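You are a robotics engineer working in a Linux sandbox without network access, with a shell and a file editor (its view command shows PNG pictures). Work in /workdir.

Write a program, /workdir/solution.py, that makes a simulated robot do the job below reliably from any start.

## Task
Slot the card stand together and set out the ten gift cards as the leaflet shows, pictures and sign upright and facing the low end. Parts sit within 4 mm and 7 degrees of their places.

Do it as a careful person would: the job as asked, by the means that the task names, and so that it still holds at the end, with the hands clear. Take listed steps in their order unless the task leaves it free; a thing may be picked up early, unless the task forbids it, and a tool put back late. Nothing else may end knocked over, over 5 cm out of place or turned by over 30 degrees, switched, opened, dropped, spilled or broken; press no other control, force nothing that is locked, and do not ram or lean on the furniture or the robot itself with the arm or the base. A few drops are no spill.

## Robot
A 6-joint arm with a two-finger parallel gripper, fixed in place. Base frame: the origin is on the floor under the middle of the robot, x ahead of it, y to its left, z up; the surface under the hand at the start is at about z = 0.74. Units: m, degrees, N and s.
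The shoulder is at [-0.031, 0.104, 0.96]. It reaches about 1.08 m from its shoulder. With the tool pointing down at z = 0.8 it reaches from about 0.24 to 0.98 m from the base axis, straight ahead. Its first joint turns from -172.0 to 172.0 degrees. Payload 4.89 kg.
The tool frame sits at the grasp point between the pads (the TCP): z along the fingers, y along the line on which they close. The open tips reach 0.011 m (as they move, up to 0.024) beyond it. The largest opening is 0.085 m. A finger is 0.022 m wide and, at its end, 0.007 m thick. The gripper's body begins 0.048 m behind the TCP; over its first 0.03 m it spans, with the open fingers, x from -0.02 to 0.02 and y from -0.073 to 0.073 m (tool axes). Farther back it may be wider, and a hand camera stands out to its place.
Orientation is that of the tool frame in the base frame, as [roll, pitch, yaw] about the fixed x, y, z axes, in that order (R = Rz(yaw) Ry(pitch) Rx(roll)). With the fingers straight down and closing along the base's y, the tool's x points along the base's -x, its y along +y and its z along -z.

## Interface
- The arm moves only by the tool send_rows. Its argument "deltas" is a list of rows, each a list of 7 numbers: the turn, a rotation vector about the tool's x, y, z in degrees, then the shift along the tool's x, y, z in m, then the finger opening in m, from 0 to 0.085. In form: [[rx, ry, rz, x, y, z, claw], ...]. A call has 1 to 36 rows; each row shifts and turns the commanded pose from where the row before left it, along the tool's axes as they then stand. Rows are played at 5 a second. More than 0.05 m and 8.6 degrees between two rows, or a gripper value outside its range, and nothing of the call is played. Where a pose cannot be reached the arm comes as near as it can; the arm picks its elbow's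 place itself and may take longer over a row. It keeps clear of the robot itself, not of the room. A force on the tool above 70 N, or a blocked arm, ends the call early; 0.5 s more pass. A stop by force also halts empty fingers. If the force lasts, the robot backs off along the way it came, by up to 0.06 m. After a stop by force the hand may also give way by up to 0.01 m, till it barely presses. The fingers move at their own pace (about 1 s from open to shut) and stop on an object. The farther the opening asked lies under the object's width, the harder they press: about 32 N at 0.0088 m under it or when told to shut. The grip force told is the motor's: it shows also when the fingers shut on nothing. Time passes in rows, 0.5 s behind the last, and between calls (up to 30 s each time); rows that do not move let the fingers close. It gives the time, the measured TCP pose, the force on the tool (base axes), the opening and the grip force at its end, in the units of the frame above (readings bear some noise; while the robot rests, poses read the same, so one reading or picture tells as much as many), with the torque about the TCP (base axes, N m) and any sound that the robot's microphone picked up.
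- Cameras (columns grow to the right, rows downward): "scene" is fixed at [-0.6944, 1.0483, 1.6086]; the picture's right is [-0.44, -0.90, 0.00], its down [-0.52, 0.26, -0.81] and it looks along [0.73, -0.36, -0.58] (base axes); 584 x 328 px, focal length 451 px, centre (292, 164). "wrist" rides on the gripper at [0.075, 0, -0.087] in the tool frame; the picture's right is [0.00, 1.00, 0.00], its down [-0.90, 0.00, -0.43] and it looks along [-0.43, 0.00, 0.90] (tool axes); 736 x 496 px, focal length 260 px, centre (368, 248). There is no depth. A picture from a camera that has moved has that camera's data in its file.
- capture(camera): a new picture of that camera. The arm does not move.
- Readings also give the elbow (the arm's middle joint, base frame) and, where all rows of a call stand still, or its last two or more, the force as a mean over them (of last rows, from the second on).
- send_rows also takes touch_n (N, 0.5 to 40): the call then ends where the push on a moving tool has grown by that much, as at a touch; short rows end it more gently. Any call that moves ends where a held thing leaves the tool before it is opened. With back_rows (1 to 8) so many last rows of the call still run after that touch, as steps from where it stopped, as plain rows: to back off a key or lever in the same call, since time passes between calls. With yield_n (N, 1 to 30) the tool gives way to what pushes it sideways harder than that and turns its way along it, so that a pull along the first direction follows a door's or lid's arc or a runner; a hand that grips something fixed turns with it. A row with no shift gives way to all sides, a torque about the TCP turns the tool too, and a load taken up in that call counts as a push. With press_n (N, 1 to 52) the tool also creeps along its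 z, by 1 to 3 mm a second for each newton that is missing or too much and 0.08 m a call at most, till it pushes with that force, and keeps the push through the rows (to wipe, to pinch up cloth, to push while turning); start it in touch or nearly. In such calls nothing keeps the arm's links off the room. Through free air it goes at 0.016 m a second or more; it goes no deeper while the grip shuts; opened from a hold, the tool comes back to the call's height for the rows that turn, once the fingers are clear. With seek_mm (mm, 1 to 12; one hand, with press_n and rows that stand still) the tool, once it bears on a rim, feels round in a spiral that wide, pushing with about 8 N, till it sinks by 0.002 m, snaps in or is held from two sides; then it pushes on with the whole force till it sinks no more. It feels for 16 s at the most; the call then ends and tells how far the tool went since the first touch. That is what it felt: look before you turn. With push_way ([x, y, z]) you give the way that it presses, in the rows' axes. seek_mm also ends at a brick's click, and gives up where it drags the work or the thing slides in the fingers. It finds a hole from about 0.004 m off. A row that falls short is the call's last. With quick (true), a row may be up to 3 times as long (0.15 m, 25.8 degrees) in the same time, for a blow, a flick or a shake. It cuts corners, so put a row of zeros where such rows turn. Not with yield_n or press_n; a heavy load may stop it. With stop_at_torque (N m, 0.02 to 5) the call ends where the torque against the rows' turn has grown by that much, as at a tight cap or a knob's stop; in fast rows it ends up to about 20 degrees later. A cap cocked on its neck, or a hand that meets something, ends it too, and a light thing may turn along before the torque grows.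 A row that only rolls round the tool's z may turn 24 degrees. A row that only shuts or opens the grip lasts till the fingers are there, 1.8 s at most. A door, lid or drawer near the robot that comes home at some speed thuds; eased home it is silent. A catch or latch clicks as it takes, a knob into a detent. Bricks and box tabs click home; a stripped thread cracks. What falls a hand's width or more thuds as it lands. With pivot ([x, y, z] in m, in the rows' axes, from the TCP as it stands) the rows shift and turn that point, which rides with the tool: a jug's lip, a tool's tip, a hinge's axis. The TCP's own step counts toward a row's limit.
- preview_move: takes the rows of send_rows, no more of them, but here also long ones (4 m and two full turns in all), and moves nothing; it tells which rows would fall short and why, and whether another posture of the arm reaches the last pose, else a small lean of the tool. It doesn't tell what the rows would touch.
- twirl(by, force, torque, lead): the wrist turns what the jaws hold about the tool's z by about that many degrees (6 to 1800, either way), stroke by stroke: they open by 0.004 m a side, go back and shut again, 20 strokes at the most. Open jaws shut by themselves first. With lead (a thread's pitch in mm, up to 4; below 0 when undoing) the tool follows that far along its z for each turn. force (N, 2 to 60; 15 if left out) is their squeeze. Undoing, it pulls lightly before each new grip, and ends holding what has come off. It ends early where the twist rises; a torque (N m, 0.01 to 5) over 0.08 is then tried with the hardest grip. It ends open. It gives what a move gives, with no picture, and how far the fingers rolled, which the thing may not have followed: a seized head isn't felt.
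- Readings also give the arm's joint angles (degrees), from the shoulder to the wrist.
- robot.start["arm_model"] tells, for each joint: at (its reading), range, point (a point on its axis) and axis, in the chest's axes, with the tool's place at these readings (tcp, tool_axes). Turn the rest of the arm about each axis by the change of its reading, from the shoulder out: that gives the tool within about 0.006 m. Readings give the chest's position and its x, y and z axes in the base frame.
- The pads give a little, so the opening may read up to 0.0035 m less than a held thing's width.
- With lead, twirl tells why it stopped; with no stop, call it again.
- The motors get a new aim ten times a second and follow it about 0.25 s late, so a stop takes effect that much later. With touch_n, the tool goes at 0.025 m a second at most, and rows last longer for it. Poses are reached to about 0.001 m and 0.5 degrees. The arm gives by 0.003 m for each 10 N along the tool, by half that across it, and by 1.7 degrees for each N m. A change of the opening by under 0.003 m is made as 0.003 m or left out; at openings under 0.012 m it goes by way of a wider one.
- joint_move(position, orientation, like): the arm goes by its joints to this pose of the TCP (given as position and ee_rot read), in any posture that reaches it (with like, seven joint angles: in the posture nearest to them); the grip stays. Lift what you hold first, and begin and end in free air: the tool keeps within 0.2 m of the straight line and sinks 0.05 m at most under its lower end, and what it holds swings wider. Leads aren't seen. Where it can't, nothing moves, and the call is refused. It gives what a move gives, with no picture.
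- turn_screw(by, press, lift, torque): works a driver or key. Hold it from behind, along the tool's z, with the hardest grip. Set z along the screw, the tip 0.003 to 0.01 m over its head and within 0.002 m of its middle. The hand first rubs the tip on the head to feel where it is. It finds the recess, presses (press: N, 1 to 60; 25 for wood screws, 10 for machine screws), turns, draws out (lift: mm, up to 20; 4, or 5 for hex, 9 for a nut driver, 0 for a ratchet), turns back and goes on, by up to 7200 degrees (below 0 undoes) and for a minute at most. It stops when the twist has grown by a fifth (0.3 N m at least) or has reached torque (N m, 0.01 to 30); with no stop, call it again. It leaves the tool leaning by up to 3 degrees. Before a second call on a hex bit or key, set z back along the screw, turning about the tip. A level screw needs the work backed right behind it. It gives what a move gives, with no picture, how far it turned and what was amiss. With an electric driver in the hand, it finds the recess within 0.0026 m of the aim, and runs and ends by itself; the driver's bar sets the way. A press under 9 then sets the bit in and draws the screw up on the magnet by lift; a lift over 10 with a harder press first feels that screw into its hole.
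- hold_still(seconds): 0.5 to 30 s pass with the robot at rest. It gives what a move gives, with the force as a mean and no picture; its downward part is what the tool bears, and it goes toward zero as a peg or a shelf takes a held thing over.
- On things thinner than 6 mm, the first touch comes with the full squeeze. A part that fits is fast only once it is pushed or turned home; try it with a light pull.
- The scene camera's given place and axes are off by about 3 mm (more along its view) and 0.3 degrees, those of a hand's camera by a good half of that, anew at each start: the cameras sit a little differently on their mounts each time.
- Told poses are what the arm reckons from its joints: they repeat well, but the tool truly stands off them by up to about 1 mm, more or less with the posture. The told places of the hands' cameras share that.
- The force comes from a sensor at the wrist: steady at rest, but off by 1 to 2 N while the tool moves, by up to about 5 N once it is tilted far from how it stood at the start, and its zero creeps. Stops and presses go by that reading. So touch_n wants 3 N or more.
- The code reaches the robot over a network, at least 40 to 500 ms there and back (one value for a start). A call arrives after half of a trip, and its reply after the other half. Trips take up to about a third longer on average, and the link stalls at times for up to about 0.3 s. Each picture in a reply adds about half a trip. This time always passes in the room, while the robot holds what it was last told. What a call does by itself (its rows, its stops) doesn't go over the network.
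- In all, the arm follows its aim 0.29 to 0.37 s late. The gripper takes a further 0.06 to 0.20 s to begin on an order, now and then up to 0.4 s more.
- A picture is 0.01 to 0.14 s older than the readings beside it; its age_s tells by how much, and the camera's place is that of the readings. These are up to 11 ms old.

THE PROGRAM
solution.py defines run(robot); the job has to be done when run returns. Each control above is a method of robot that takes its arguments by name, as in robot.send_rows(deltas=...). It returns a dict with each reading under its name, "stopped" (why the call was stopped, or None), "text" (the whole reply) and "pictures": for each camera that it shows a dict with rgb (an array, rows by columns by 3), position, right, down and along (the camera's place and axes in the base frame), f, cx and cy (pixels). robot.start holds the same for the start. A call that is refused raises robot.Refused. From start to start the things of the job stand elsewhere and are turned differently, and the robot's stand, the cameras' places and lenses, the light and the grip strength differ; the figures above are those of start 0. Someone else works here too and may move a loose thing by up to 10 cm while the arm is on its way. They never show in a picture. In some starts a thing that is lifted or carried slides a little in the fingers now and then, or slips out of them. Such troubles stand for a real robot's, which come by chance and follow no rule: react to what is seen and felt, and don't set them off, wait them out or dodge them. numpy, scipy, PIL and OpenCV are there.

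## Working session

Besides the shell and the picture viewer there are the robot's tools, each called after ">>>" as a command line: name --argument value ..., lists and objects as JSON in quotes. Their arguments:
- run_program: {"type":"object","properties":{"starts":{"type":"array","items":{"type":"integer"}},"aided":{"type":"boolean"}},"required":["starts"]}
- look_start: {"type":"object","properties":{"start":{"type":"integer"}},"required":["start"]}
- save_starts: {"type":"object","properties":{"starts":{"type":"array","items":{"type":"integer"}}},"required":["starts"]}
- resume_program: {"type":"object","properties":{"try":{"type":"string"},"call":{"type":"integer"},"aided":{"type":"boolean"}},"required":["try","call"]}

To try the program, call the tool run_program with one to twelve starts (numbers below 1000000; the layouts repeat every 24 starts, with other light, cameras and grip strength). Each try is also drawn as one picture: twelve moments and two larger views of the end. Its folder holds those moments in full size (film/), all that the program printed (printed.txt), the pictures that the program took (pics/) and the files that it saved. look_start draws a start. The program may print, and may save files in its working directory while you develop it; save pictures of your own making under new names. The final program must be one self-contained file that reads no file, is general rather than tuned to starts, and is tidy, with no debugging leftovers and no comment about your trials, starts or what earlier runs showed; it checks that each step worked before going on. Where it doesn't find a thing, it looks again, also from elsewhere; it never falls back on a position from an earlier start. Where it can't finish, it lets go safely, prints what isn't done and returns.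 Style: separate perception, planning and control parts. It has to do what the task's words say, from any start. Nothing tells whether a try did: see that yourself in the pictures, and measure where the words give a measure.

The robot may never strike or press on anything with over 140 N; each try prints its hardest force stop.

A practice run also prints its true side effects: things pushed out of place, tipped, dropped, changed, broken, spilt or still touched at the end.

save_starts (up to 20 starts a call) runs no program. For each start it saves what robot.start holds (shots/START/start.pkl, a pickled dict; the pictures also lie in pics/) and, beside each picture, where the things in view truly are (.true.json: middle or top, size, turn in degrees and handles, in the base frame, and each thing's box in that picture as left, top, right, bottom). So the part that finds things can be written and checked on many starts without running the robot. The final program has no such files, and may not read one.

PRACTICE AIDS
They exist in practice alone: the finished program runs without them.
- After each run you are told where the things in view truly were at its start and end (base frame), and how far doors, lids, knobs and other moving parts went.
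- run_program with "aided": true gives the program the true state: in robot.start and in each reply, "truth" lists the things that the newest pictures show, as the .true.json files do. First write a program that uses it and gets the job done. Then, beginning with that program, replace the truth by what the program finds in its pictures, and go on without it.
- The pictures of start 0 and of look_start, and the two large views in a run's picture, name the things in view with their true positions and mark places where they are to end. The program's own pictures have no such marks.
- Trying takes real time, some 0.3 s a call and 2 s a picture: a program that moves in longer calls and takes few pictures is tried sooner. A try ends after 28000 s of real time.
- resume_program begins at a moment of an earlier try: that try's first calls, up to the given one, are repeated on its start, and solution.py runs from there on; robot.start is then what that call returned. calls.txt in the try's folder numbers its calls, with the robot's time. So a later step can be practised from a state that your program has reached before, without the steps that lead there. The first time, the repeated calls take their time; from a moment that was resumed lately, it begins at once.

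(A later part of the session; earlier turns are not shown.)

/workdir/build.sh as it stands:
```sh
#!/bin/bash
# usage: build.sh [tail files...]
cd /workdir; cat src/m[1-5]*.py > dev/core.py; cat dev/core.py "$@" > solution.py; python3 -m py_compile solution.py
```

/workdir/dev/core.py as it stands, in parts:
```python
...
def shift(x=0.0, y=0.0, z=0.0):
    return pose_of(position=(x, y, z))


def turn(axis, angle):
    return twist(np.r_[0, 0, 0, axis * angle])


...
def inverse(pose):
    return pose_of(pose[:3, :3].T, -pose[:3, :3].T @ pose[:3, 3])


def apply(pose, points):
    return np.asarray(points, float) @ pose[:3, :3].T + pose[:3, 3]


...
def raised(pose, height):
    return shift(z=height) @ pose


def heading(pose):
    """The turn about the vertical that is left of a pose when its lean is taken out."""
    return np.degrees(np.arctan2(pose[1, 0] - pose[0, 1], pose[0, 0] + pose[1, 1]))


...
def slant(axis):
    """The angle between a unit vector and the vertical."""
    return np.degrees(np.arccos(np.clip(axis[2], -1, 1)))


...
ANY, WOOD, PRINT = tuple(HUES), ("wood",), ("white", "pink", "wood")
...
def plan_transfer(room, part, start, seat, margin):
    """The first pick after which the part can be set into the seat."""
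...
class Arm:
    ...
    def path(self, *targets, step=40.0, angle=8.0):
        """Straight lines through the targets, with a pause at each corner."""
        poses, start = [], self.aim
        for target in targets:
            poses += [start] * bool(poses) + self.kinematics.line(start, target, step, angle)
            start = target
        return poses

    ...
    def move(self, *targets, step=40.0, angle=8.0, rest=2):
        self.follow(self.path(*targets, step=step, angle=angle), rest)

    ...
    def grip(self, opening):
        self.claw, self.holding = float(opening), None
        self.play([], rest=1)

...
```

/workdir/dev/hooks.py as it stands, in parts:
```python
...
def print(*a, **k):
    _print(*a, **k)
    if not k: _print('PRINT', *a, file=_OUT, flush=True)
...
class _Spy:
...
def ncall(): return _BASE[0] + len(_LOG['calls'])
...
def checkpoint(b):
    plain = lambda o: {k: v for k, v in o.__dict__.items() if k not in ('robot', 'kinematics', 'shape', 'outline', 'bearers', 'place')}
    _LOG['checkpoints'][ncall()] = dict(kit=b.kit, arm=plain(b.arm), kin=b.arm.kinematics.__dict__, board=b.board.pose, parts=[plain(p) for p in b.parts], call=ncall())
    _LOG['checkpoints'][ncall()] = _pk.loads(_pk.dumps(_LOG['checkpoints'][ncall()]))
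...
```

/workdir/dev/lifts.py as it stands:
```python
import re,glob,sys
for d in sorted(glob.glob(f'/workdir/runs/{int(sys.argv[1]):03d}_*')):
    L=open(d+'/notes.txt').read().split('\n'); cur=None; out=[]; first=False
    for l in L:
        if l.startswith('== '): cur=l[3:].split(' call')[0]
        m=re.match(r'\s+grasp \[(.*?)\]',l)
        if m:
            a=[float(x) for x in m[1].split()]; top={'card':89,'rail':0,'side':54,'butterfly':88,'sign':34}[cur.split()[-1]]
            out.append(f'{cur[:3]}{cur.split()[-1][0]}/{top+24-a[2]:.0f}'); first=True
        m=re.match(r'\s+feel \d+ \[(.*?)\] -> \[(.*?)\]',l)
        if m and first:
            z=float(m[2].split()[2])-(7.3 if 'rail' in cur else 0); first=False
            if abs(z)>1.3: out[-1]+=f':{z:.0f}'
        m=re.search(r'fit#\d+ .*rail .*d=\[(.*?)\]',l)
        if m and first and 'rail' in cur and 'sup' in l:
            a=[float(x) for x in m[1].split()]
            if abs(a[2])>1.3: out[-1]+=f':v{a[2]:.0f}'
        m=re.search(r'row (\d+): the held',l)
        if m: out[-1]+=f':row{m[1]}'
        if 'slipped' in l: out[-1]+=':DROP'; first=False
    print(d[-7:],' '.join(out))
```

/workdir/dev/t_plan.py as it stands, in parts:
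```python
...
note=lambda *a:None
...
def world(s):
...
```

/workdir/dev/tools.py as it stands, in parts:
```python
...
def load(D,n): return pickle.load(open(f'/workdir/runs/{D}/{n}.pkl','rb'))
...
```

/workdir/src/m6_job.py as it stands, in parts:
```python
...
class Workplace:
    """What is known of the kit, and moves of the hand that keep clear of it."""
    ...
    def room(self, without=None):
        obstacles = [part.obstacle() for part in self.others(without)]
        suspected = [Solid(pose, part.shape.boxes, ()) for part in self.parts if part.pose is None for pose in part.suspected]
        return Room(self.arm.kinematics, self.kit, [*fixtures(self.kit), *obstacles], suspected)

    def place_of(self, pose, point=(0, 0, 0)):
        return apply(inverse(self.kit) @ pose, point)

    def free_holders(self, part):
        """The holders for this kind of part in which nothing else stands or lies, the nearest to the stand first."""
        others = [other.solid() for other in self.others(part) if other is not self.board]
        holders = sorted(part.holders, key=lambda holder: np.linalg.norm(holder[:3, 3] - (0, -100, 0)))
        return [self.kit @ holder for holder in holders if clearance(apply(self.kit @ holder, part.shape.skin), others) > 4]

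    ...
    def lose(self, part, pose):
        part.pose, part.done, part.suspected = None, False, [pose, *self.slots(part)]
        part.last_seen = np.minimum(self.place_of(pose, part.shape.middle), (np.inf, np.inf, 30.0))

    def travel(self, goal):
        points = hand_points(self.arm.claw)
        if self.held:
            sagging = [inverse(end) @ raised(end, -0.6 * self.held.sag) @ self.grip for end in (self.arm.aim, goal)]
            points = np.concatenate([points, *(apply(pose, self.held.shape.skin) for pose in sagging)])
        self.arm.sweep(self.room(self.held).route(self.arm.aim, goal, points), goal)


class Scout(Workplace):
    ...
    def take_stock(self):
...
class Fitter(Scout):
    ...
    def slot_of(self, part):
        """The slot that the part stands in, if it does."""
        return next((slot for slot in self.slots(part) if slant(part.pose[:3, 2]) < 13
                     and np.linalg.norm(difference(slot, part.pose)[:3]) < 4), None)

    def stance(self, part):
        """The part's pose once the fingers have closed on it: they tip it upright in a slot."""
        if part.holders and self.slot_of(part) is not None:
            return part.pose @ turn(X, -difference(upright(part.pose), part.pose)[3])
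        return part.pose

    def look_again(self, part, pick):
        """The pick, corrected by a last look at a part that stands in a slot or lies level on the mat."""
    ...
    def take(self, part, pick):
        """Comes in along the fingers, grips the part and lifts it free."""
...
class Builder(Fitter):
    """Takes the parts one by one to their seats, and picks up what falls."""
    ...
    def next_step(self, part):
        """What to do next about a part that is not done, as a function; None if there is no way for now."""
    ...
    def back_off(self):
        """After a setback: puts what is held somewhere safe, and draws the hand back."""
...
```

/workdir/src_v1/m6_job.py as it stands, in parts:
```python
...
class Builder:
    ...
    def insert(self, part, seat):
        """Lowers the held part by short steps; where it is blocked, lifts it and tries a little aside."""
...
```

```bash
cd /workdir; python3 dev/lifts.py 19; python3 - <<'E'
import pickle,glob,numpy as np,sys
sys.path.insert(0,'dev')
from core import *
np.set_printoptions(precision=0,suppress=True,linewidth=200)
for D in sorted(glob.glob('runs/0*')):
    try: L=pickle.load(open(D+'/log.pkl','rb'))
    except Exception: continue
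    if not L.get('checkpoints'): continue
    kit=list(L['checkpoints'].values())[0]['kit']
    C=L['calls']
    for i,(n,k,o) in enumerate(C):
        if 'left the tool' in (o.get('stopped') or '') or 'the held' in (o.get('stopped') or ''):
            j=i
            while j>0 and not (C[j][0]=='send_rows' and len(C[j][1]['deltas'])==1 and C[j][1]['deltas'][0][6]==0): j-=1
            P=lambda o: apply(inverse(kit),np.array(o['position'])*1000)
            print(D[5:],i,'since grip',i-j,'calls', 'dt %.1f'%(o['clock']-C[j][2]['clock']),'grip w %.1f'%(C[j][2]['grip_width']*1000),P(C[j][2]),'->',P(o),o['stopped'][:60])
E
```

```text
_start0 lefs/18 rigs/18 socr/12 four/7:row8:DROP thrr/12 redc/18 blac/18 whic/18:13 pinc/19 grec/18 yelc/20:row4:DROP yelc/20 lefb/23 rigb/23 sigs/18:row4:DROP
_start1 lefs/18 rigs/18:7 socr/12 four/6 thrr/7:v-2 redc/18 blac/18 blac/18:14 whic/18:12 bluc/12:6 purc/12 purc/12:4 orac/19 orac/12:5 teac/19:9 pinc/19 pinc/12:DROP pinc/12:-2 grec/15:row3:DROP grec/15 yelc/20 yelc/15 lefb/23 rigb/23 sigs/18 sigs/20
_start2 lefs/18 rigs/18 socr/12 four/7 thrr/7 redc/18:row4:DROP redc/18 blac/18:6 whic/18 bluc/12 purc/12 purc/12:3 orac/12:2 orac/12:4 orac/12:4 orac/12:4 orac/12:4 orac/12:3 teac/12 pinc/15 grec/15:row7:DROP yelc/19 yelc/15 yelc/15:18 lefb/23:5 rigb/23 sigs/18
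_start4 lefs/18 rigs/18 socr/12 four/7 thrr/7 redc/18 redc/18:-3 blac/18 whic/18 bluc/12 purc/12 orac/19 orac/12:14 teac/12 pinc/19 pinc/15:-2 grec/15 grec/15:4 yelc/20 yelc/12 yelc/12:16 yelc/12:3 yelc/12:3 lefb/23 rigb/23 sigs/18
_start5 lefs/18 rigs/18 socr/12 socr/12 four/6 thrr/7 redc/18 redc/18:-3 blac/18 whic/18:12 bluc/12 purc/18 purc/12 orac/19 orac/12:5 orac/12:4 orac/12:4 orac/12:4 orac/12:3 teac/12:1 pinc/19 pinc/15 grec/15 grec/15:5 yelc/19 yelc/15:-1 yelc/15:3 yelc/15:4 yelc/15:16 lefb/23 rigb/23 sigs/20
_start6 lefs/18 rigs/18 rigs/18 socr/12 socr/12 socr/12 four/7 thrr/7 redc/18 redc/18:-3 blac/18 whic/18:13 bluc/12 purc/12 orac/12 orac/12:4 orac/12:3 orac/12:4 teac/12:1 pinc/15 grec/15 yelc/19 yelc/15:-1 yelc/15:4 yelc/15:16 yelc/15:3 lefb/23 rigb/23 rigb/23:2 sigs/18
_start8 lefs/18 rigs/18 socr/12 four/7 thrr/7:row18:DROP redc/18 blac/18 whic/18:row3:DROP whic/18 bluc/12 purc/18 purc/12 purc/12:4 orac/19:13 teac/12:4 lefb/23:3 rigb/23
_start9 lefs/18 rigs/18 socr/12 four/6 thrr/7 redc/18 blac/18 whic/18 bluc/12 purc/12 orac/12:1 orac/12:5 orac/12:17 teac/12:1 pinc/15 grec/15 yelc/15 yelc/15:3 lefb/23 rigb/23 sigs/18:9Traceback (most recent call last):
  File "<stdin>", line 8, in <module>
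AttributeError: 'tuple' object has no attribute 'get'
```

```bash
cd /workdir; cat > dev/dropstat.py <<'E'
import pickle,glob,numpy as np,sys
sys.path.insert(0,'dev')
from core import *
np.set_printoptions(precision=0,suppress=True,linewidth=200)
for D in sorted(glob.glob('runs/0*')):
    if int(D[5:8])<int(sys.argv[1]): continue
    try: L=pickle.load(open(D+'/log.pkl','rb'))
    except Exception: continue
    if not L.get('checkpoints'): continue
    c=list(L['checkpoints'].values())[0]
    if not isinstance(c,dict): continue
    kit=c['kit']
    C=L['calls']
    for i,(n,k,o) in enumerate(C):
        if 'the held' in (o.get('stopped') or ''):
            j=i
            while j>0 and not (C[j][0]=='send_rows' and len(C[j][1]['deltas'])==1 and C[j][1]['deltas'][0][6]==0): j-=1
            P=lambda o: apply(inverse(kit),np.array(o['position'])*1000)
            print(D[5:],i,'since grip',i-j,'calls', 'dt %.1f'%(o['clock']-C[j][2]['clock']),'grip w %.1f'%(C[j][2]['grip_width']*1000),P(C[j][2]),'->',P(o),o['stopped'][:60])
E
python3 dev/dropstat.py 0
```

```text
Traceback (most recent call last):
  File "/workdir/dev/dropstat.py", line 9, in <module>
    if not L.get('checkpoints'): continue
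           ^^^^^
AttributeError: 'tuple' object has no attribute 'get'
```

```bash
cd /workdir; sed -i "s/if not L.get('checkpoints')/if not isinstance(L,dict) or not L.get('checkpoints')/" dev/dropstat.py; python3 dev/dropstat.py 0
```

```text
016_start1 176 since grip 3 calls dt 5.3 grip w 24.1 [256. -60.  27.] -> [218. -56. 164.] stopped in row 12: the held thing left the tool; the command
016_start2 58 since grip 3 calls dt 5.1 grip w 23.9 [200. -58.  21.] -> [154. -33. 144.] stopped in row 8: the held thing left the tool; the commande
019_start0 67 since grip 2 calls dt 4.0 grip w 23.9 [312. -59.  25.] -> [265. -49. 168.] stopped in row 8: the held thing left the tool; the commande
019_start0 211 since grip 2 calls dt 3.1 grip w 1.9 [-325.   65.   84.] -> [-325.   65.  185.] stopped in row 4: the held thing left the tool; the commande
019_start0 268 since grip 2 calls dt 3.4 grip w 6.1 [369. -32.  30.] -> [350. -34.  98.] stopped in row 4: the held thing left the tool; the commande
019_start1 368 since grip 1 calls dt 1.5 grip w 2.2 [-236. -121.   89.] -> [-236. -121.  107.] stopped in row 3: the held thing left the tool; the commande
019_start2 102 since grip 2 calls dt 3.0 grip w 2.0 [-236.    3.   86.] -> [-227.    7.  154.] stopped in row 4: the held thing left the tool; the commande
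019_start2 315 since grip 2 calls dt 3.7 grip w 2.0 [-235. -121.   89.] -> [-114.  -77.  160.] stopped in row 7: the held thing left the tool; the commande
019_start8 85 since grip 2 calls dt 5.6 grip w 24.0 [255. -58.  26.] -> [  1. -40. 122.] stopped in row 18: the held thing left the tool; the command
019_start8 135 since grip 1 calls dt 1.5 grip w 1.9 [-236.  -59.   86.] -> [-235.  -59.  104.] stopped in row 3: the held thing left the tool; the commande
```

```bash
cd /workdir; cat > dev/drill.py <<'E'

# ---- drill: lets parts fall at chosen places and recovers them ----
def _drill(self):
    if self.kit is None: self.take_stock()
    rng = np.random.default_rng(int(abs(self.kit[0, 3]) * 10) + globals().get('SEED', 0))
    for name, zone in DRILL:
        part = next(p for p in self.parts if p.name == name)
        try:
            pick = plan_transfer(self.room(part), part, self.stance(part), part.pose, 1.5)
            self.take(part, self.look_again(part, pick))
            x, y, z, yaw, tip = (rng.uniform(*r) for r in zone)
            pose = self.kit @ shift(x, y, z) @ turn(Z, yaw + heading(inverse(self.kit) @ pick.start)) @ turn(X, tip)
            self.travel(pose @ inverse(self.grip))
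            note('== DRILL', name, np.array([x, y, z, yaw, tip]))
            self.arm.grip(self.arm.holding + 24); self.held = None; self.lose(part, pose)
            self.arm.move(raised(self.arm.aim, 40))
        except Setback as s:
            print('drill', s); self.back_off()
        for _ in range(8):
            if part.pose is not None and part.oriented and (self.slot_of(part) is not None or isinstance(part, Rail) and slant(part.pose[:3, 2]) < 3):
                print('RECOVERED', name); break
            step = self.next_step(part)
            if not step:
                print('NO PLAN', name, self.place_of(part.pose, part.shape.middle).round(), 'normal slant', slant(part.pose[:3, 1]).round()); break
            if step.func == self.move:
                hs = self.free_holders(part); pick = plan_transfer(self.room(part), part, part.pose, hs[0], 0.3) if hs else None
                if not pick: print('no holder plan'); break
                step = functools.partial(self.move, part, pick, hs[0])
            checkpoint(self); note(f'== {part.name} {step.func.__name__} call {ncall()}')
            try: step()
            except Setback as s:
                print(f'{part.name}: {s}'); self.back_off()
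        else: print('GAVE UP', name)
Builder.build = _drill
E
cat > dev/d1.py <<'E'
DRILL=[('blue card',((-100,-60),(-165,-150),(75,85),(-20,20),(18,25))),
       ('sign',((240,300),(-150,-140),(50,60),(-90,-70),(20,30))),
       ('left butterfly',((150,170),(-60,-20),(30,40),(-60,60),(20,30)))]
E
cat > dev/d1.py <<'E'
DRILL=[('blue card',((-10,10),(-40,-20),(15,20),(-20,20),(22,28))),]
E
python3 - <<'E'
import sys; sys.path.insert(0,'/workdir/dev')
from t_plan import *
for s in range(8):
    b=world(s); print(s,[(b.place_of(p.pose)[:2].round().tolist(),round(heading(inverse(b.kit)@p.pose))) for p in b.parts if isinstance(p,Rail)])
E
```

```text
0 [([200.0, -60.0], 90), ([312.0, -60.0], 90), ([255.0, -60.0], 90)]
1 [([200.0, -60.0], 90), ([312.0, -60.0], 90), ([255.0, -60.0], 90)]
2 [([199.0, -60.0], 90), ([310.0, -60.0], 90), ([255.0, -60.0], 90)]
3 [([199.0, -60.0], 90), ([311.0, -60.0], 90), ([255.0, -60.0], 90)]
4 [([199.0, -59.0], 90), ([308.0, 4.0], -85), ([256.0, -59.0], 90)]
5 [([199.0, -60.0], 90), ([312.0, -60.0], 90), ([255.0, -60.0], 90)]
6 [([199.0, -60.0], 90), ([310.0, -60.0], 90), ([255.0, -60.0], 90)]
7 [([199.0, -59.0], 90), ([311.0, -59.0], 90), ([255.0, -60.0], 90)]
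```

View /workdir/start0/pics/000_scene.png

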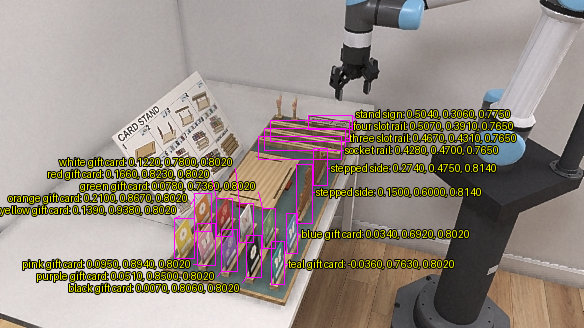

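```bash
cd /workdir; cat > dev/inject.py <<'E'

# ---- practice: the hand opens at a random row of a carry ----
_INJ = dict(armed=False, rng=None, count=0, seen=set())
_travel = Workplace.travel
def _tr(self, goal):
    if _INJ['rng'] is None and self.kit is not None:
        _INJ['rng'] = np.random.default_rng(int(abs(self.kit[0, 3]) * 100) + SEED)
    part = self.held
    if part and part.name not in _INJ['seen'] and part.tries <= 2 and _INJ['count'] < MOST:
        _INJ['seen'].add(part.name)
        if _INJ['rng'].random() < CHANCE.get(type(part).__name__, 0):
            _INJ['armed'] = True; _INJ['count'] += 1; _INJ['width'] = self.arm.holding
    _travel(self, goal)
Workplace.travel = _tr
_getattr = _Spy.__getattr__
def _ga(s, name):
    call = _getattr(s, name)
    def wrapped(**k):
        if name == 'send_rows' and _INJ['armed']:
            _INJ['armed'] = False
            rows = k['deltas']; n = int(_INJ['rng'].integers(3, max(4, len(rows) - 3)))
            rows = [list(r) for r in rows[:n + 2]]
            for r in rows[n:]: r[6] = round((_INJ['width'] + 16) / 1000, 4)
            out = dict(call(deltas=rows)); out['stopped'] = f'stopped in row {n}: the held thing left the tool (practice)'
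            note('   INJECTED drop in row', n, 'of', len(k['deltas']))
            return out
        return call(**k)
    return wrapped
_Spy.__getattr__ = _ga
E
cat > dev/p1.py <<'E'
SEED, MOST, CHANCE = 1, 4, dict(Card=0.3, Topper=0.5, Sign=0.6)
E
./build.sh src/m6_job.py dev/hooks.py dev/p1.py dev/inject.py
```

```text
(no output)
```

>>> run_program --starts '[3,4,5,6,7,9]' --aided true

```text
start 3: the program ran to its end; ended at 999 s after 395 calls; force stops 0; side effects: none; picture: runs/021_start3/film.png
truly, at the start (base frame, m): stepped side middle [0.291, 0.6, 0.814], turned -135.0 degrees; stepped side middle [0.416, 0.475, 0.814], turned 45.0 degrees; three slot rail middle [0.609, 0.431, 0.765], turned 45.0 degrees; four slot rail middle [0.648, 0.391, 0.765], turned 45.0 degrees; socket rail middle [0.569, 0.47, 0.765], turned 45.0 degrees; pink gift card middle [0.237, 0.894, 0.802], turned -45.0 degrees; green gift card middle [0.22, 0.736, 0.802], turned -45.0 degrees; yellow gift card middle [0.28, 0.938, 0.802], turned -45.0 degrees; blue gift card middle [0.176, 0.692, 0.802], turned -45.0 degrees; purple gift card middle [0.193, 0.85, 0.802], turned -45.0 degrees; orange gift card middle [0.351, 0.867, 0.802], turned -45.0 degrees; teal gift card middle [0.105, 0.763, 0.802], turned -45.0 degrees; red gift card middle [0.307, 0.823, 0.802], turned -45.0 degrees; black gift card middle [0.149, 0.806, 0.802], turned -45.0 degrees; white gift card middle [0.263, 0.78, 0.802], turned -45.0 degrees; stand sign middle [0.646, 0.306, 0.775], turned -135.0 degrees
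truly, at the end (base frame, m): stepped side middle [0.407, 0.731, 0.814], turned -45.0 degrees; stepped side middle [0.548, 0.589, 0.814], turned -45.0 degrees; three slot rail middle [0.444, 0.627, 0.785], turned -45.0 degrees; four slot rail middle [0.477, 0.66, 0.827], turned -45.0 degrees; socket rail middle [0.51, 0.694, 0.869], turned -45.0 degrees; pink gift card middle [0.397, 0.677, 0.826], turned -45.0 degrees; green gift card middle [0.445, 0.628, 0.826], turned -45.0 degrees; yellow gift card middle [0.494, 0.58, 0.826], turned -45.0 degrees; blue gift card middle [0.405, 0.736, 0.868], turned -45.0 degrees; purple gift card middle [0.454, 0.687, 0.868], turned -45.0 degrees; orange gift card middle [0.503, 0.638, 0.868], turned -45.0 degrees; teal gift card middle [0.551, 0.589, 0.868], turned -45.0 degrees; red gift card middle [0.464, 0.743, 0.91], turned -45.0 degrees; black gift card middle [0.511, 0.696, 0.91], turned -45.0 degrees; white gift card middle [0.561, 0.646, 0.91], turned -45.0 degrees; stand sign middle [0.372, 0.557, 0.764], turned -45.0 degrees
pink card: it slipped out of the fingers
sign: it slipped out of the fingers
sign: the fingers did not close on it
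not done: ['sign']
calls 395 views 92 real 1149

start 4: the program ran to its end; ended at 1261 s after 442 calls; force stops 0; side effects: none; picture: runs/021_start4/film.png
truly, at the start (base frame, m): stepped side middle [0.53, 0.418, 0.814], turned -180.0 degrees; stepped side middle [0.53, 0.242, 0.814], turned 0.0 degrees; three slot rail middle [0.635, 0.074, 0.765], turned 0.0 degrees; four slot rail middle [0.698, 0.022, 0.765], turned -175.0 degrees; socket rail middle [0.635, 0.13, 0.765], turned 0.0 degrees; pink gift card middle [0.699, 0.665, 0.802], turned -90.0 degrees; green gift card middle [0.575, 0.565, 0.802], turned -90.0 degrees; yellow gift card middle [0.761, 0.665, 0.802], turned -90.0 degrees; blue gift card middle [0.513, 0.565, 0.802], turned -90.0 degrees; purple gift card middle [0.637, 0.665, 0.802], turned -90.0 degrees; orange gift card middle [0.761, 0.565, 0.802], turned -90.0 degrees; teal gift card middle [0.513, 0.665, 0.802], turned -90.0 degrees; red gift card middle [0.699, 0.565, 0.802], turned -90.0 degrees; black gift card middle [0.575, 0.665, 0.802], turned -90.0 degrees; white gift card middle [0.637, 0.565, 0.802], turned -90.0 degrees; stand sign middle [0.573, -0.04, 0.775], turned -180.0 degrees
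truly, at the end (base frame, m): stepped side middle [0.703, 0.429, 0.814], turned -90.0 degrees; stepped side middle [0.704, 0.229, 0.814], turned -90.0 degrees; three slot rail middle [0.656, 0.329, 0.785], turned 90.0 degrees; four slot rail middle [0.703, 0.329, 0.827], turned -90.0 degrees; socket rail middle [0.75, 0.33, 0.869], turned 90.0 degrees; pink gift card middle [0.658, 0.398, 0.826], turned -90.0 degrees; green gift card middle [0.659, 0.329, 0.826], turned -90.0 degrees; yellow gift card middle [0.658, 0.26, 0.826], turned -89.0 degrees; blue gift card middle [0.706, 0.433, 0.868], turned -90.0 degrees; purple gift card middle [0.705, 0.365, 0.868], turned -90.0 degrees; orange gift card middle [0.706, 0.294, 0.868], turned -90.0 degrees; teal gift card middle [0.701, 0.226, 0.868], turned -90.0 degrees; red gift card middle [0.753, 0.399, 0.91], turned -90.0 degrees; black gift card middle [0.752, 0.331, 0.91], turned -90.0 degrees; white gift card middle [0.752, 0.26, 0.91], turned -90.0 degrees; stand sign middle [0.619, 0.33, 0.775], turned -90.0 degrees
purple card: it slipped out of the fingers
pink card: it slipped out of the fingers
pink card: it slipped out of the fingers
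left butterfly: it slipped out of the fingers
right butterfly: it slipped out of the fingers
sign: it slipped out of the fingers
not done: ['left butterfly', 'right butterfly']
calls 442 views 109 real 1487

start 5: the program ran to its end; ended at 1300 s after 487 calls; force stops 0; side effects: none; picture: runs/021_start5/film.png
truly, at the start (base frame, m): stepped side middle [0.115, 0.635, 0.814], turned -135.0 degrees; stepped side middle [0.239, 0.511, 0.814], turned 45.0 degrees; three slot rail middle [0.432, 0.466, 0.765], turned 45.0 degrees; four slot rail middle [0.472, 0.426, 0.765], turned 45.0 degrees; socket rail middle [0.392, 0.506, 0.765], turned 45.0 degrees; pink gift card middle [0.06, 0.93, 0.802], turned -45.0 degrees; green gift card middle [0.043, 0.771, 0.802], turned -45.0 degrees; yellow gift card middle [0.104, 0.973, 0.802], turned -45.0 degrees; blue gift card middle [-0.001, 0.727, 0.802], turned -45.0 degrees; purple gift card middle [0.016, 0.886, 0.802], turned -45.0 degrees; orange gift card middle [0.174, 0.903, 0.802], turned -45.0 degrees; teal gift card middle [-0.072, 0.798, 0.802], turned -45.0 degrees; red gift card middle [0.131, 0.859, 0.802], turned -45.0 degrees; black gift card middle [-0.028, 0.842, 0.802], turned -45.0 degrees; white gift card middle [0.087, 0.815, 0.802], turned -45.0 degrees; stand sign middle [0.469, 0.342, 0.775], turned -135.0 degrees
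truly, at the end (base frame, m): stepped side middle [0.231, 0.768, 0.814], turned -45.0 degrees; stepped side middle [0.371, 0.625, 0.814], turned -45.0 degrees; three slot rail middle [0.267, 0.664, 0.785], turned 134.0 degrees; four slot rail middle [0.301, 0.696, 0.827], turned 134.0 degrees; socket rail middle [0.334, 0.729, 0.869], turned 134.0 degrees; pink gift card middle [0.222, 0.714, 0.826], turned -46.0 degrees; green gift card middle [0.211, 0.701, 0.808], turned -46.0 degrees; yellow gift card middle [0.317, 0.615, 0.826], turned -45.0 degrees; blue gift card middle [0.23, 0.772, 0.868], turned -46.0 degrees; purple gift card middle [0.279, 0.723, 0.868], turned -46.0 degrees; orange gift card middle [0.326, 0.673, 0.868], turned -46.0 degrees; teal gift card middle [0.374, 0.624, 0.868], turned -46.0 degrees; red gift card middle [0.288, 0.779, 0.91], turned -46.0 degrees; black gift card middle [0.336, 0.731, 0.91], turned -46.0 degrees; white gift card middle [0.384, 0.682, 0.91], turned -46.0 degrees; stand sign middle [0.469, 0.342, 0.775], turned -135.0 degrees
red card: it slipped out of the fingers
blue card: it slipped out of the fingers
orange card: it slipped out of the fingers
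socket rail: it is no longer where it was
green card: it slipped out of the fingers
green card: the fingers met something on their way to it
green card: the fingers met something on their way to it
green card: the fingers met something on their way to it
green card: the fingers met something on their way to it
not done: ['green card', 'sign']
calls 487 views 118 real 1538

start 6: the program ran to its end; ended at 1232 s after 450 calls; force stops 0; side effects: none; picture: runs/021_start6/film.png
truly, at the start (base frame, m): stepped side middle [0.185, 0.564, 0.814], turned -135.0 degrees; stepped side middle [0.31, 0.44, 0.814], turned 45.0 degrees; three slot rail middle [0.503, 0.395, 0.765], turned 45.0 degrees; four slot rail middle [0.542, 0.356, 0.765], turned 45.0 degrees; socket rail middle [0.463, 0.435, 0.765], turned 45.0 degrees; pink gift card middle [0.131, 0.859, 0.802], turned -45.0 degrees; green gift card middle [0.114, 0.7, 0.802], turned -45.0 degrees; yellow gift card middle [0.174, 0.903, 0.802], turned -45.0 degrees; blue gift card middle [0.07, 0.656, 0.802], turned -45.0 degrees; purple gift card middle [0.087, 0.815, 0.802], turned -45.0 degrees; orange gift card middle [0.245, 0.832, 0.802], turned -45.0 degrees; teal gift card middle [-0.001, 0.727, 0.802], turned -45.0 degrees; red gift card middle [0.201, 0.788, 0.802], turned -45.0 degrees; black gift card middle [0.043, 0.771, 0.802], turned -45.0 degrees; white gift card middle [0.157, 0.744, 0.802], turned -45.0 degrees; stand sign middle [0.54, 0.271, 0.775], turned -135.0 degrees
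truly, at the end (base frame, m): stepped side middle [0.3, 0.696, 0.814], turned -45.0 degrees; stepped side middle [0.441, 0.554, 0.814], turned -45.0 degrees; three slot rail middle [0.337, 0.592, 0.785], turned -45.0 degrees; four slot rail middle [0.37, 0.625, 0.827], turned -45.0 degrees; socket rail middle [0.404, 0.657, 0.869], turned 135.0 degrees; pink gift card middle [0.153, 0.74, 0.802], turned 135.0 degrees; green gift card middle [0.339, 0.593, 0.826], turned -45.0 degrees; yellow gift card middle [0.387, 0.544, 0.826], turned -45.0 degrees; blue gift card middle [0.299, 0.699, 0.868], turned -45.0 degrees; purple gift card middle [0.348, 0.65, 0.868], turned -45.0 degrees; orange gift card middle [0.397, 0.601, 0.868], turned -45.0 degrees; teal gift card middle [0.445, 0.553, 0.868], turned -45.0 degrees; red gift card middle [0.398, 0.787, 0.767], turned -30.0 degrees; black gift card middle [0.404, 0.659, 0.91], turned -45.0 degrees; white gift card middle [0.454, 0.61, 0.91], turned -45.0 degrees; stand sign middle [0.541, 0.271, 0.775], turned 45.0 degrees
red card: it slipped out of the fingers
pink card: it slipped out of the fingers
sign: it slipped out of the fingers
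sign: it slipped out of the fingers
sign: it slipped out of the fingers
not done: ['red card', 'pink card', 'sign']
calls 450 views 101 real 1423

start 7: the program ran to its end; ended at 1754 s after 608 calls; force stops 0; side effects: none; picture: runs/021_start7/film.png
truly, at the start (base frame, m): stepped side middle [0.256, 0.564, 0.814], turned -135.0 degrees; stepped side middle [0.38, 0.44, 0.814], turned 45.0 degrees; three slot rail middle [0.573, 0.395, 0.765], turned 45.0 degrees; four slot rail middle [0.613, 0.356, 0.765], turned 45.0 degrees; socket rail middle [0.534, 0.435, 0.765], turned 45.0 degrees; pink gift card middle [0.201, 0.859, 0.802], turned -45.0 degrees; green gift card middle [0.184, 0.7, 0.802], turned -45.0 degrees; yellow gift card middle [0.245, 0.903, 0.802], turned -45.0 degrees; blue gift card middle [0.14, 0.656, 0.802], turned -45.0 degrees; purple gift card middle [0.157, 0.815, 0.802], turned -45.0 degrees; orange gift card middle [0.316, 0.832, 0.802], turned -45.0 degrees; teal gift card middle [0.07, 0.727, 0.802], turned -45.0 degrees; red gift card middle [0.272, 0.788, 0.802], turned -45.0 degrees; black gift card middle [0.113, 0.771, 0.802], turned -45.0 degrees; white gift card middle [0.228, 0.744, 0.802], turned -45.0 degrees; stand sign middle [0.61, 0.271, 0.775], turned -135.0 degrees
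truly, at the end (base frame, m): stepped side middle [0.371, 0.695, 0.814], turned -45.0 degrees; stepped side middle [0.513, 0.554, 0.814], turned -45.0 degrees; three slot rail middle [0.408, 0.591, 0.785], turned -45.0 degrees; four slot rail middle [0.441, 0.624, 0.827], turned -45.0 degrees; socket rail middle [0.475, 0.657, 0.869], turned -45.0 degrees; pink gift card middle [0.25, 0.836, 0.772], turned -25.0 degrees; green gift card middle [0.41, 0.591, 0.826], turned -45.0 degrees; yellow gift card middle [0.246, 0.904, 0.802], turned -45.0 degrees; blue gift card middle [0.37, 0.699, 0.868], turned -45.0 degrees; purple gift card middle [0.419, 0.65, 0.868], turned -45.0 degrees; orange gift card middle [0.468, 0.601, 0.868], turned -45.0 degrees; teal gift card middle [0.516, 0.552, 0.868], turned -45.0 degrees; red gift card middle [0.427, 0.707, 0.91], turned -45.0 degrees; black gift card middle [0.477, 0.659, 0.91], turned -45.0 degrees; white gift card middle [0.526, 0.61, 0.91], turned -45.0 degrees; stand sign middle [0.382, 0.565, 0.775], turned -45.0 degrees
pink card: it slipped out of the fingers
pink card: the fingers did not close on it
pink card: the fingers did not close on it
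pink card: the fingers did not close on it
pink card: the fingers did not close on it
left butterfly: it slipped out of the fingers
left butterfly: it was not found
left butterfly: it was not found
right butterfly: it slipped out of the fingers
right butterfly: it was not found
not done: ['pink card', 'yellow card', 'left butterfly', 'right butterfly']
calls 608 views 212 real 1697

start 9: the program ran to its end; ended at 2329 s after 789 calls; force stops 0; side effects: none; picture: runs/021_start9/film.png
truly, at the start (base frame, m): stepped side middle [0.221, 0.529, 0.814], turned -135.0 degrees; stepped side middle [0.345, 0.404, 0.814], turned 45.0 degrees; three slot rail middle [0.538, 0.36, 0.765], turned 45.0 degrees; four slot rail middle [0.578, 0.32, 0.765], turned 45.0 degrees; socket rail middle [0.499, 0.4, 0.765], turned 45.0 degrees; pink gift card middle [0.166, 0.823, 0.802], turned -45.0 degrees; green gift card middle [0.149, 0.665, 0.802], turned -45.0 degrees; yellow gift card middle [0.21, 0.867, 0.802], turned -45.0 degrees; blue gift card middle [0.105, 0.621, 0.802], turned -45.0 degrees; purple gift card middle [0.122, 0.78, 0.802], turned -45.0 degrees; orange gift card middle [0.28, 0.797, 0.802], turned -45.0 degrees; teal gift card middle [0.034, 0.692, 0.802], turned -45.0 degrees; red gift card middle [0.237, 0.753, 0.802], turned -45.0 degrees; black gift card middle [0.078, 0.736, 0.802], turned -45.0 degrees; white gift card middle [0.193, 0.709, 0.802], turned -45.0 degrees; stand sign middle [0.575, 0.235, 0.775], turned -135.0 degrees
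truly, at the end (base frame, m): stepped side middle [0.337, 0.661, 0.814], turned -45.0 degrees; stepped side middle [0.479, 0.52, 0.814], turned -45.0 degrees; three slot rail middle [0.375, 0.557, 0.785], turned -45.0 degrees; four slot rail middle [0.319, 0.508, 0.768], turned 130.0 degrees; socket rail middle [0.443, 0.625, 0.876], turned -45.0 degrees; pink gift card middle [0.444, 0.359, 0.756], turned 135.0 degrees; green gift card middle [0.151, 0.665, 0.802], turned -45.0 degrees; yellow gift card middle [0.426, 0.51, 0.826], turned -45.0 degrees; blue gift card middle [0.16, 0.644, 0.798], turned -45.0 degrees; purple gift card middle [0.269, 0.413, 0.758], turned 136.0 degrees; orange gift card middle [0.221, 0.562, 0.766], turned 100.0 degrees; teal gift card middle [0.2, 0.704, 0.81], turned -44.0 degrees; red gift card middle [0.416, 0.696, 0.903], turned -45.0 degrees; black gift card middle [0.464, 0.647, 0.903], turned -45.0 degrees; white gift card middle [0.514, 0.598, 0.903], turned -45.0 degrees; stand sign middle [0.347, 0.53, 0.775], turned -45.0 degrees
black card: it slipped out of the fingers
black card: it was not found
blue card: it slipped out of the fingers
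blue card: the fingers did not close on it
blue card: the fingers did not close on it
blue card: the fingers did not close on it
blue card: the fingers did not close on it
orange card: it slipped out of the fingers
teal card: it slipped out of the fingers
teal card: it is not where it should be
socket rail: it is no longer where it was
four slot rail: it is no longer where it was
purple card: it is no longer where it was
orange card: it is no longer where it was
red card: it is no longer where it was
black card: it is no longer where it was
white card: it is no longer where it was
socket rail: the fingers met something on their way to it
left butterfly: it is no longer where it was
four slot rail: it was not found
four slot rail: it was not found
pink card: it slipped out of the fingers
pink card: it slipped out of the fingers
not done: ['socket rail', 'four slot rail', 'red card', 'black card', 'white card', 'blue card', 'purple card', 'orange card', 'teal card', 'pink card', 'green card', 'left butterfly', 'right butterfly']
calls 789 views 278 real 2372
```

```bash
cd /workdir; cat > dev/rec.sh <<'E'
#!/bin/bash
# rec.sh RUN.START : the recovery notes
r=${1%.*}; s=${1#*.}; f=/workdir/runs/$(printf %03d $r)_start$s/notes.txt
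grep -E "^PRINT|FOUND|NO PLAN|INJECTED|== .* (retrieve|lay_down|nudge|drag|push)|orient|lifted|lowered|stand " $f | awk '!(/NO PLAN/ && seen[$0]++)' | cut -c1-${2:-170}
E
chmod +x dev/rec.sh; for s in 3 4 5 6; do echo "#### $s"; dev/rec.sh 21.$s; done
```

```text
#### 3
   INJECTED drop in row 3 of 11
PRINT pink card: it slipped out of the fingers
   FOUND#0 pink card v 48 call 225 mid [-315.  -66.    6.] normal slant 180 edges 0.97 evidence 1.44 TRUE [([-314.0, -65.0, 6.0], 90)]
      orient [np.float64(-0.1595271282974277), None, np.float64(0.1059941190915703), None]
== pink card retrieve call 225
   lifted 2.1
   stand [294.5 -60.   20.   -0.  -90.    0. ] 90.0 45.0
   lowered True 3.24323629955677
   stand [250. -60. -12.   0.   0.   0.] 45.0 -0.0
   lowered True 0.32714363978243455
   FOUND#1 pink card v 52 call 253 mid [-235.  -57.   36.] normal slant 92 edges 0.89 evidence 1.13 TRUE [([-234.0, -56.0, 37.0], 2)]
      orient [np.float64(0.10556905201606596), np.float64(0.4694327531187322), np.float64(0.7577930147073514), np.float64(-0.16058592530949092)]
   INJECTED drop in row 4 of 22
PRINT sign: it slipped out of the fingers
   FOUND#2 sign v 74 call 354 mid [ 302. -118.   -9.] normal slant 3 edges 0.89 evidence 0.99 TRUE [([303.0, -118.0, -8.0], 90)]
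      orient [None, np.float64(-0.06506701451702719), None, np.float64(0.05780568045365607)]
== sign lay_down call 354
   lowered True 0.4588543718839446
   FOUND#3 sign v 78 call 370 mid [  -0. -165.    3.] normal slant 177 edges 0.88 evidence 0.84 TRUE [([0.0, -164.0, 4.0], 90)]
      orient [np.float64(0.04488541830343059), None, np.float64(-0.027221082836296), None]
== sign retrieve call 370
PRINT sign: the fingers did not close on it
   FOUND#4 sign v 82 call 383 mid [  -4. -138.  -13.] normal slant 170 edges 0.82 evidence 0.83 TRUE [([-0.0, -137.0, -2.0], 66)]
      orient [np.float64(0.002731620339712626), None, np.float64(0.06751662607274451), None]
NO PLAN sign [  -3.81 -155.23  -15.36   -0.19  116.11  137.49]
PRINT not done: ['sign']
PRINT calls 395 views 92 real 1149
#### 4
PRINT purple card: it slipped out of the fingers
   FOUND#0 purple card v 37 call 165 mid [-337.  -57.   36.] normal slant 88 edges 0.77 evidence 0.81 TRUE [([-337.0, -56.0, 36.0], 1)]
      orient [None, np.float64(0.88895334729859), None, np.float64(0.08779072873030092)]
   INJECTED drop in row 7 of 11
PRINT pink card: it slipped out of the fingers
   FOUND#1 pink card v 53 call 236 mid [-237.  -56.   36.] normal slant 87 edges 0.88 evidence 1.15 TRUE [([-237.0, -56.0, 35.0], 3)]
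      orient [np.float64(-0.1422446613013138), np.float64(0.7841843943810374), np.float64(0.42270246630458996), np.float64(0.09001842916656357)]
PRINT pink card: it slipped out of the fingers
   FOUND#2 pink card v 58 call 252 mid [-237.  -60.   36.] normal slant 89 edges 0.85 evidence 1.04 TRUE [([-237.0, -59.0, 35.0], 0)]
      orient [np.float64(0.6096298820486621), np.float64(0.11498190223097472), np.float64(-0.07156405330320019), np.float64(0.7017618879113787)]
   INJECTED drop in row 11 of 27
PRINT left butterfly: it slipped out of the fingers
   FOUND#3 left butterfly v 74 call 323 mid [137.  70.   4.] normal slant 22 edges 0.85 evidence 0.58 TRUE []
   FOUND#4 left butterfly v 78 call 331 mid [136.  70.   1.] normal slant 165 edges 0.79 evidence 0.56 TRUE []
NO PLAN left butterfly [109.53  25.14   9.47 -92.51  36.7  -13.85]
   INJECTED drop in row 4 of 16
PRINT right butterfly: it slipped out of the fingers
   FOUND#5 right butterfly v 83 call 348 mid [260.  66.   4.] normal slant 90 edges 0.88 evidence 0.91 TRUE []
NO PLAN right butterfly [ 311.59   65.78   -8.05 -110.92    0.2   140.7 ]
   INJECTED drop in row 12 of 23
PRINT sign: it slipped out of the fingers
   FOUND#6 sign v 88 call 365 mid [ 112. -116.   -2.] normal slant 173 edges 0.73 evidence 0.95 TRUE [([112.0, -116.0, -1.0], 97)]
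      orient [np.float64(0.12428719427190223), None, np.float64(-0.1266311374106172), None]
== sign lay_down call 365
   lowered True 0.6341234335908439
   FOUND#7 sign v 92 call 381 mid [  -0. -165.    3.] normal slant 2 edges 0.87 evidence 0.81 TRUE [([-1.0, -165.0, 3.0], 90)]
      orient [None, np.float64(0.05758062746005539), None, np.float64(-0.048431043001707925)]
== sign retrieve call 381
   lifted 5.8999999999999995
   stand [250. -60.  22.   0. 180.   0.] -180.0 -135.0
   lowered True 3.287749432120904
   stand [233. -60.  68.  -0.  90.   0.] -135.0 -45.0
   lowered True -0.15052427711623295
   stand [250. -60. -12.   0.   0. 180.] -45.0 -0.0
   lowered True 0.07281294250344672
   FOUND#8 sign v 96 call 415 mid [ 370. -122.    8.] normal slant 88 edges 0.90 evidence 0.63 TRUE [([370.0, -121.0, 8.0], 0)]
      orient [np.float64(0.9348657490631159), np.float64(-0.5450284248347544), np.float64(-0.2722885607533728), np.float64(0.31098603701232086)]
PRINT not done: ['left butterfly', 'right butterfly']
PRINT calls 442 views 109 real 1487
#### 5
   INJECTED drop in row 7 of 15
PRINT red card: it slipped out of the fingers
   FOUND#0 red card v 25 call 111 mid [-223.    9.    6.] normal slant 180 edges 0.95 evidence 1.45 TRUE [([-223.0, 8.0, 5.0], 90)]
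   FOUND#1 red card v 29 call 119 mid [-223.    9.    6.] normal slant 0 edges 0.94 evidence 1.42 TRUE [([-223.0, 8.0, 5.0], 90)]
      orient [None, np.float64(0.015565800623355537), None, np.float64(0.004711674973065377)]
NO PLAN red card [-178.14    8.46    5.54   68.66  -70.18  -69.97]
   INJECTED drop in row 11 of 16
PRINT blue card: it slipped out of the fingers
   FOUND#2 blue card v 40 call 164 mid [-108. -100.    5.] normal slant 159 edges 0.88 evidence 0.98 TRUE [([-108.0, -100.0, 4.0], 70)]
   FOUND#3 blue card v 44 call 173 mid [-108. -100.    5.] normal slant 160 edges 0.86 evidence 0.99 TRUE [([-108.0, -100.0, 4.0], 70)]
      orient [np.float64(0.8900082048003088), None, np.float64(0.3633269638973529), None]
== blue card retrieve call 173
   lifted 2.0
   stand [294.5 -60.   20.    0.  -90.   -0. ] 90.0 45.0
   lowered True 5.095496922009147
   stand [250. -60. -12.   0.   0.   0.] 45.0 -0.0
   lowered True 2.1547688181473177
   INJECTED drop in row 6 of 11
PRINT orange card: it slipped out of the fingers
   FOUND#4 orange card v 56 call 249 mid [-237.  -63.   36.] normal slant 86 edges 0.75 evidence 1.02 TRUE [([-237.0, -64.0, 35.0], 4)]
      orient [np.float64(0.8023971288524658), np.float64(-0.1257017145306719), np.float64(0.2777506562548726), np.float64(0.18369632146401382)]
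PRINT socket rail: it is no longer where it was
   FOUND#5 socket rail v 60 call 258 mid [  0.  58. 102.] normal slant 90 edges 0.91 evidence 0.18 TRUE [([0.0, 57.0, 102.0], 0)]
   INJECTED drop in row 8 of 18
PRINT green card: it slipped out of the fingers
== red card retrieve call 320
   lifted 2.0
   stand [294.5 -60.   20.    0.  -90.   -0. ] 90.0 45.0
   lowered True 2.3197429349494314
   stand [250. -60. -12.   0.   0.   0.] 45.0 -0.0
   lowered True -1.7735341234845237
   FOUND#6 red card v 74 call 351 mid [-234. -120.   38.] normal slant 91 edges 0.79 evidence 1.13 TRUE [([-234.0, -120.0, 36.0], 2)]
      orient [np.float64(0.08954476412683841), np.float64(-0.10279905075627628), np.float64(0.8921914175378295), np.float64(-0.14003247816017753)]
   FOUND#7 green card v 81 call 373 mid [-67. -49.  43.] normal slant 109 edges 0.88 evidence 1.11 TRUE [([-68.0, -49.0, 42.0], 19)]
      orient [np.float64(0.1559906028838795), None, np.float64(0.8747006492472421), None]
== green card retrieve call 373
PRINT green card: the fingers met something on their way to it
   FOUND#8 green card v 85 call 385 mid [-66. -50.  42.] normal slant 68 edges 0.79 evidence 1.16 TRUE [([-67.0, -50.0, 42.0], 22)]
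      orient [None, np.float64(0.14517383886102708), None, np.float64(0.8648792854475805)]
== green card retrieve call 385
PRINT green card: the fingers met something on their way to it
   FOUND#9 green card v 89 call 397 mid [-66. -50.  42.] normal slant 68 edges 0.82 evidence 1.17 TRUE [([-67.0, -50.0, 42.0], 22)]
      orient [None, np.float64(0.8623688972220673), None, np.float64(0.1473216786501989)]
== green card retrieve call 397
PRINT green card: the fingers met something on their way to it
   FOUND#10 green card v 93 call 409 mid [-66. -50.  42.] normal slant 68 edges 0.82 evidence 1.18 TRUE [([-67.0, -50.0, 41.0], 22)]
      orient [None, np.float64(0.8622780098892432), None, np.float64(0.14950612650291448)]
== green card retrieve call 409
PRINT green card: the fingers met something on their way to it
   FOUND#11 green card v 97 call 421 mid [-66. -50.  42.] normal slant 68 edges 0.79 evidence 1.18 TRUE [([-67.0, -50.0, 41.0], 23)]
      orient [None, np.float64(0.14689066788133093), None, np.float64(0.8645108744734409)]
NO PLAN green card [-66.61 -66.89   1.06 -22.45   0.29  -0.55]
NO PLAN sign [ 370.  -121.7   -9.     0.    -0.   -90. ]
PRINT not done: ['green card', 'sign']
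PRINT calls 487 views 118 real 1538
#### 6
   INJECTED drop in row 10 of 15
PRINT red card: it slipped out of the fingers
   FOUND#0 red card v 25 call 122 mid [-95. 144.   0.] normal slant 143 edges 0.91 evidence 1.43 TRUE [([-93.0, 144.0, 0.0], 127)]
   FOUND#1 red card v 29 call 130 mid [-96. 144.   0.] normal slant 37 edges 0.89 evidence 1.43 TRUE [([-93.0, 144.0, 0.0], 127)]
      orient [None, np.float64(0.0250460498538088), None, np.float64(0.00944834805937238)]
NO PLAN red card [-104.26  178.16   27.26  126.36   15.91    7.59]
   INJECTED drop in row 4 of 16
PRINT pink card: it slipped out of the fingers
   FOUND#2 pink card v 52 call 231 mid [-274.  -66.    5.] normal slant 0 edges 0.90 evidence 1.40 TRUE [([-272.0, -66.0, 4.0], 90)]
      orient [None, np.float64(0.18683196325181492), None, np.float64(0.00552226085856352)]
== pink card retrieve call 231
   lifted 2.0
   stand [205.5 -60.   20.    0.   90.    0. ] -90.0 -45.0
   lowered True 0.8637792538057738
   stand [250. -60. -12.   0.   0.   0.] -45.0 -8.592990582998206e-31
   lowered True -1.1988536922340245
   FOUND#3 pink card v 56 call 259 mid [-235.  -58.   36.] normal slant 92 edges 0.90 evidence 1.14 TRUE [([-234.0, -57.0, 35.0], 178)]
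      orient [np.float64(0.5146586558615261), np.float64(0.456848552274576), np.float64(0.1624184616948488), np.float64(-0.1400072036218951)]
NO PLAN pink card [-234.99  -56.27   80.19    0.38 -179.78    3.32]
   INJECTED drop in row 5 of 21
PRINT sign: it slipped out of the fingers
   FOUND#4 sign v 75 call 346 mid [ 237. -108.  -11.] normal slant 3 edges 0.95 evidence 1.00 TRUE [([238.0, -109.0, -10.0], 90)]
      orient [None, np.float64(-0.03241547638737694), None, np.float64(0.04157136396448351)]
== sign lay_down call 346
   lowered True -1.1550124007070508
   FOUND#5 sign v 79 call 362 mid [  -0. -165.    2.] normal slant 3 edges 0.93 evidence 0.81 TRUE [([1.0, -165.0, 2.0], 90)]
      orient [None, np.float64(0.007398296015254737), None, np.float64(0.0029704840166742)]
== sign retrieve call 362
PRINT sign: it slipped out of the fingers
   FOUND#6 sign v 83 call 376 mid [  -0. -157.    3.] normal slant 177 edges 0.86 evidence 0.86 TRUE [([2.0, -157.0, 2.0], 90)]
      orient [np.float64(-0.014097405012951933), None, np.float64(0.021349483352418007), None]
== sign retrieve call 376
PRINT sign: it slipped out of the fingers
   FOUND#7 sign v 87 call 390 mid [   1. -146.   -4.] normal slant 156 edges 0.71 evidence 0.79 TRUE [([1.0, -145.0, -2.0], 57)]
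      orient [np.float64(0.010201622542733818), None, np.float64(-0.005079157849540484), None]
== sign retrieve call 390
   lifted 6.0
   stand [250. -60.  22.   0. 180.   0.] -180.0 -135.0
   lowered True 2.471549541906711
   stand [233. -60.  68.   0.  90.   0.] -135.0 -45.0
   lowered True -0.22177055793201816
   stand [250. -60. -12.   0.  -0. 180.] -45.0 -0.0
   lowered True -1.1965356153233415
   FOUND#8 sign v 91 call 438 mid [ 372. -120.    7.] normal slant 85 edges 0.86 evidence 0.72 TRUE [([372.0, -121.0, 7.0], 180)]
      orient [np.float64(-0.13680214319247316), np.float64(-0.3209568660923359), np.float64(0.6041470073494941), np.float64(-0.2535320420338729)]
NO PLAN sign [ 370.09 -120.02   24.28  124.52  124.78    5.92]
PRINT not done: ['red card', 'pink card', 'sign']
PRINT calls 450 views 101 real 1423
```

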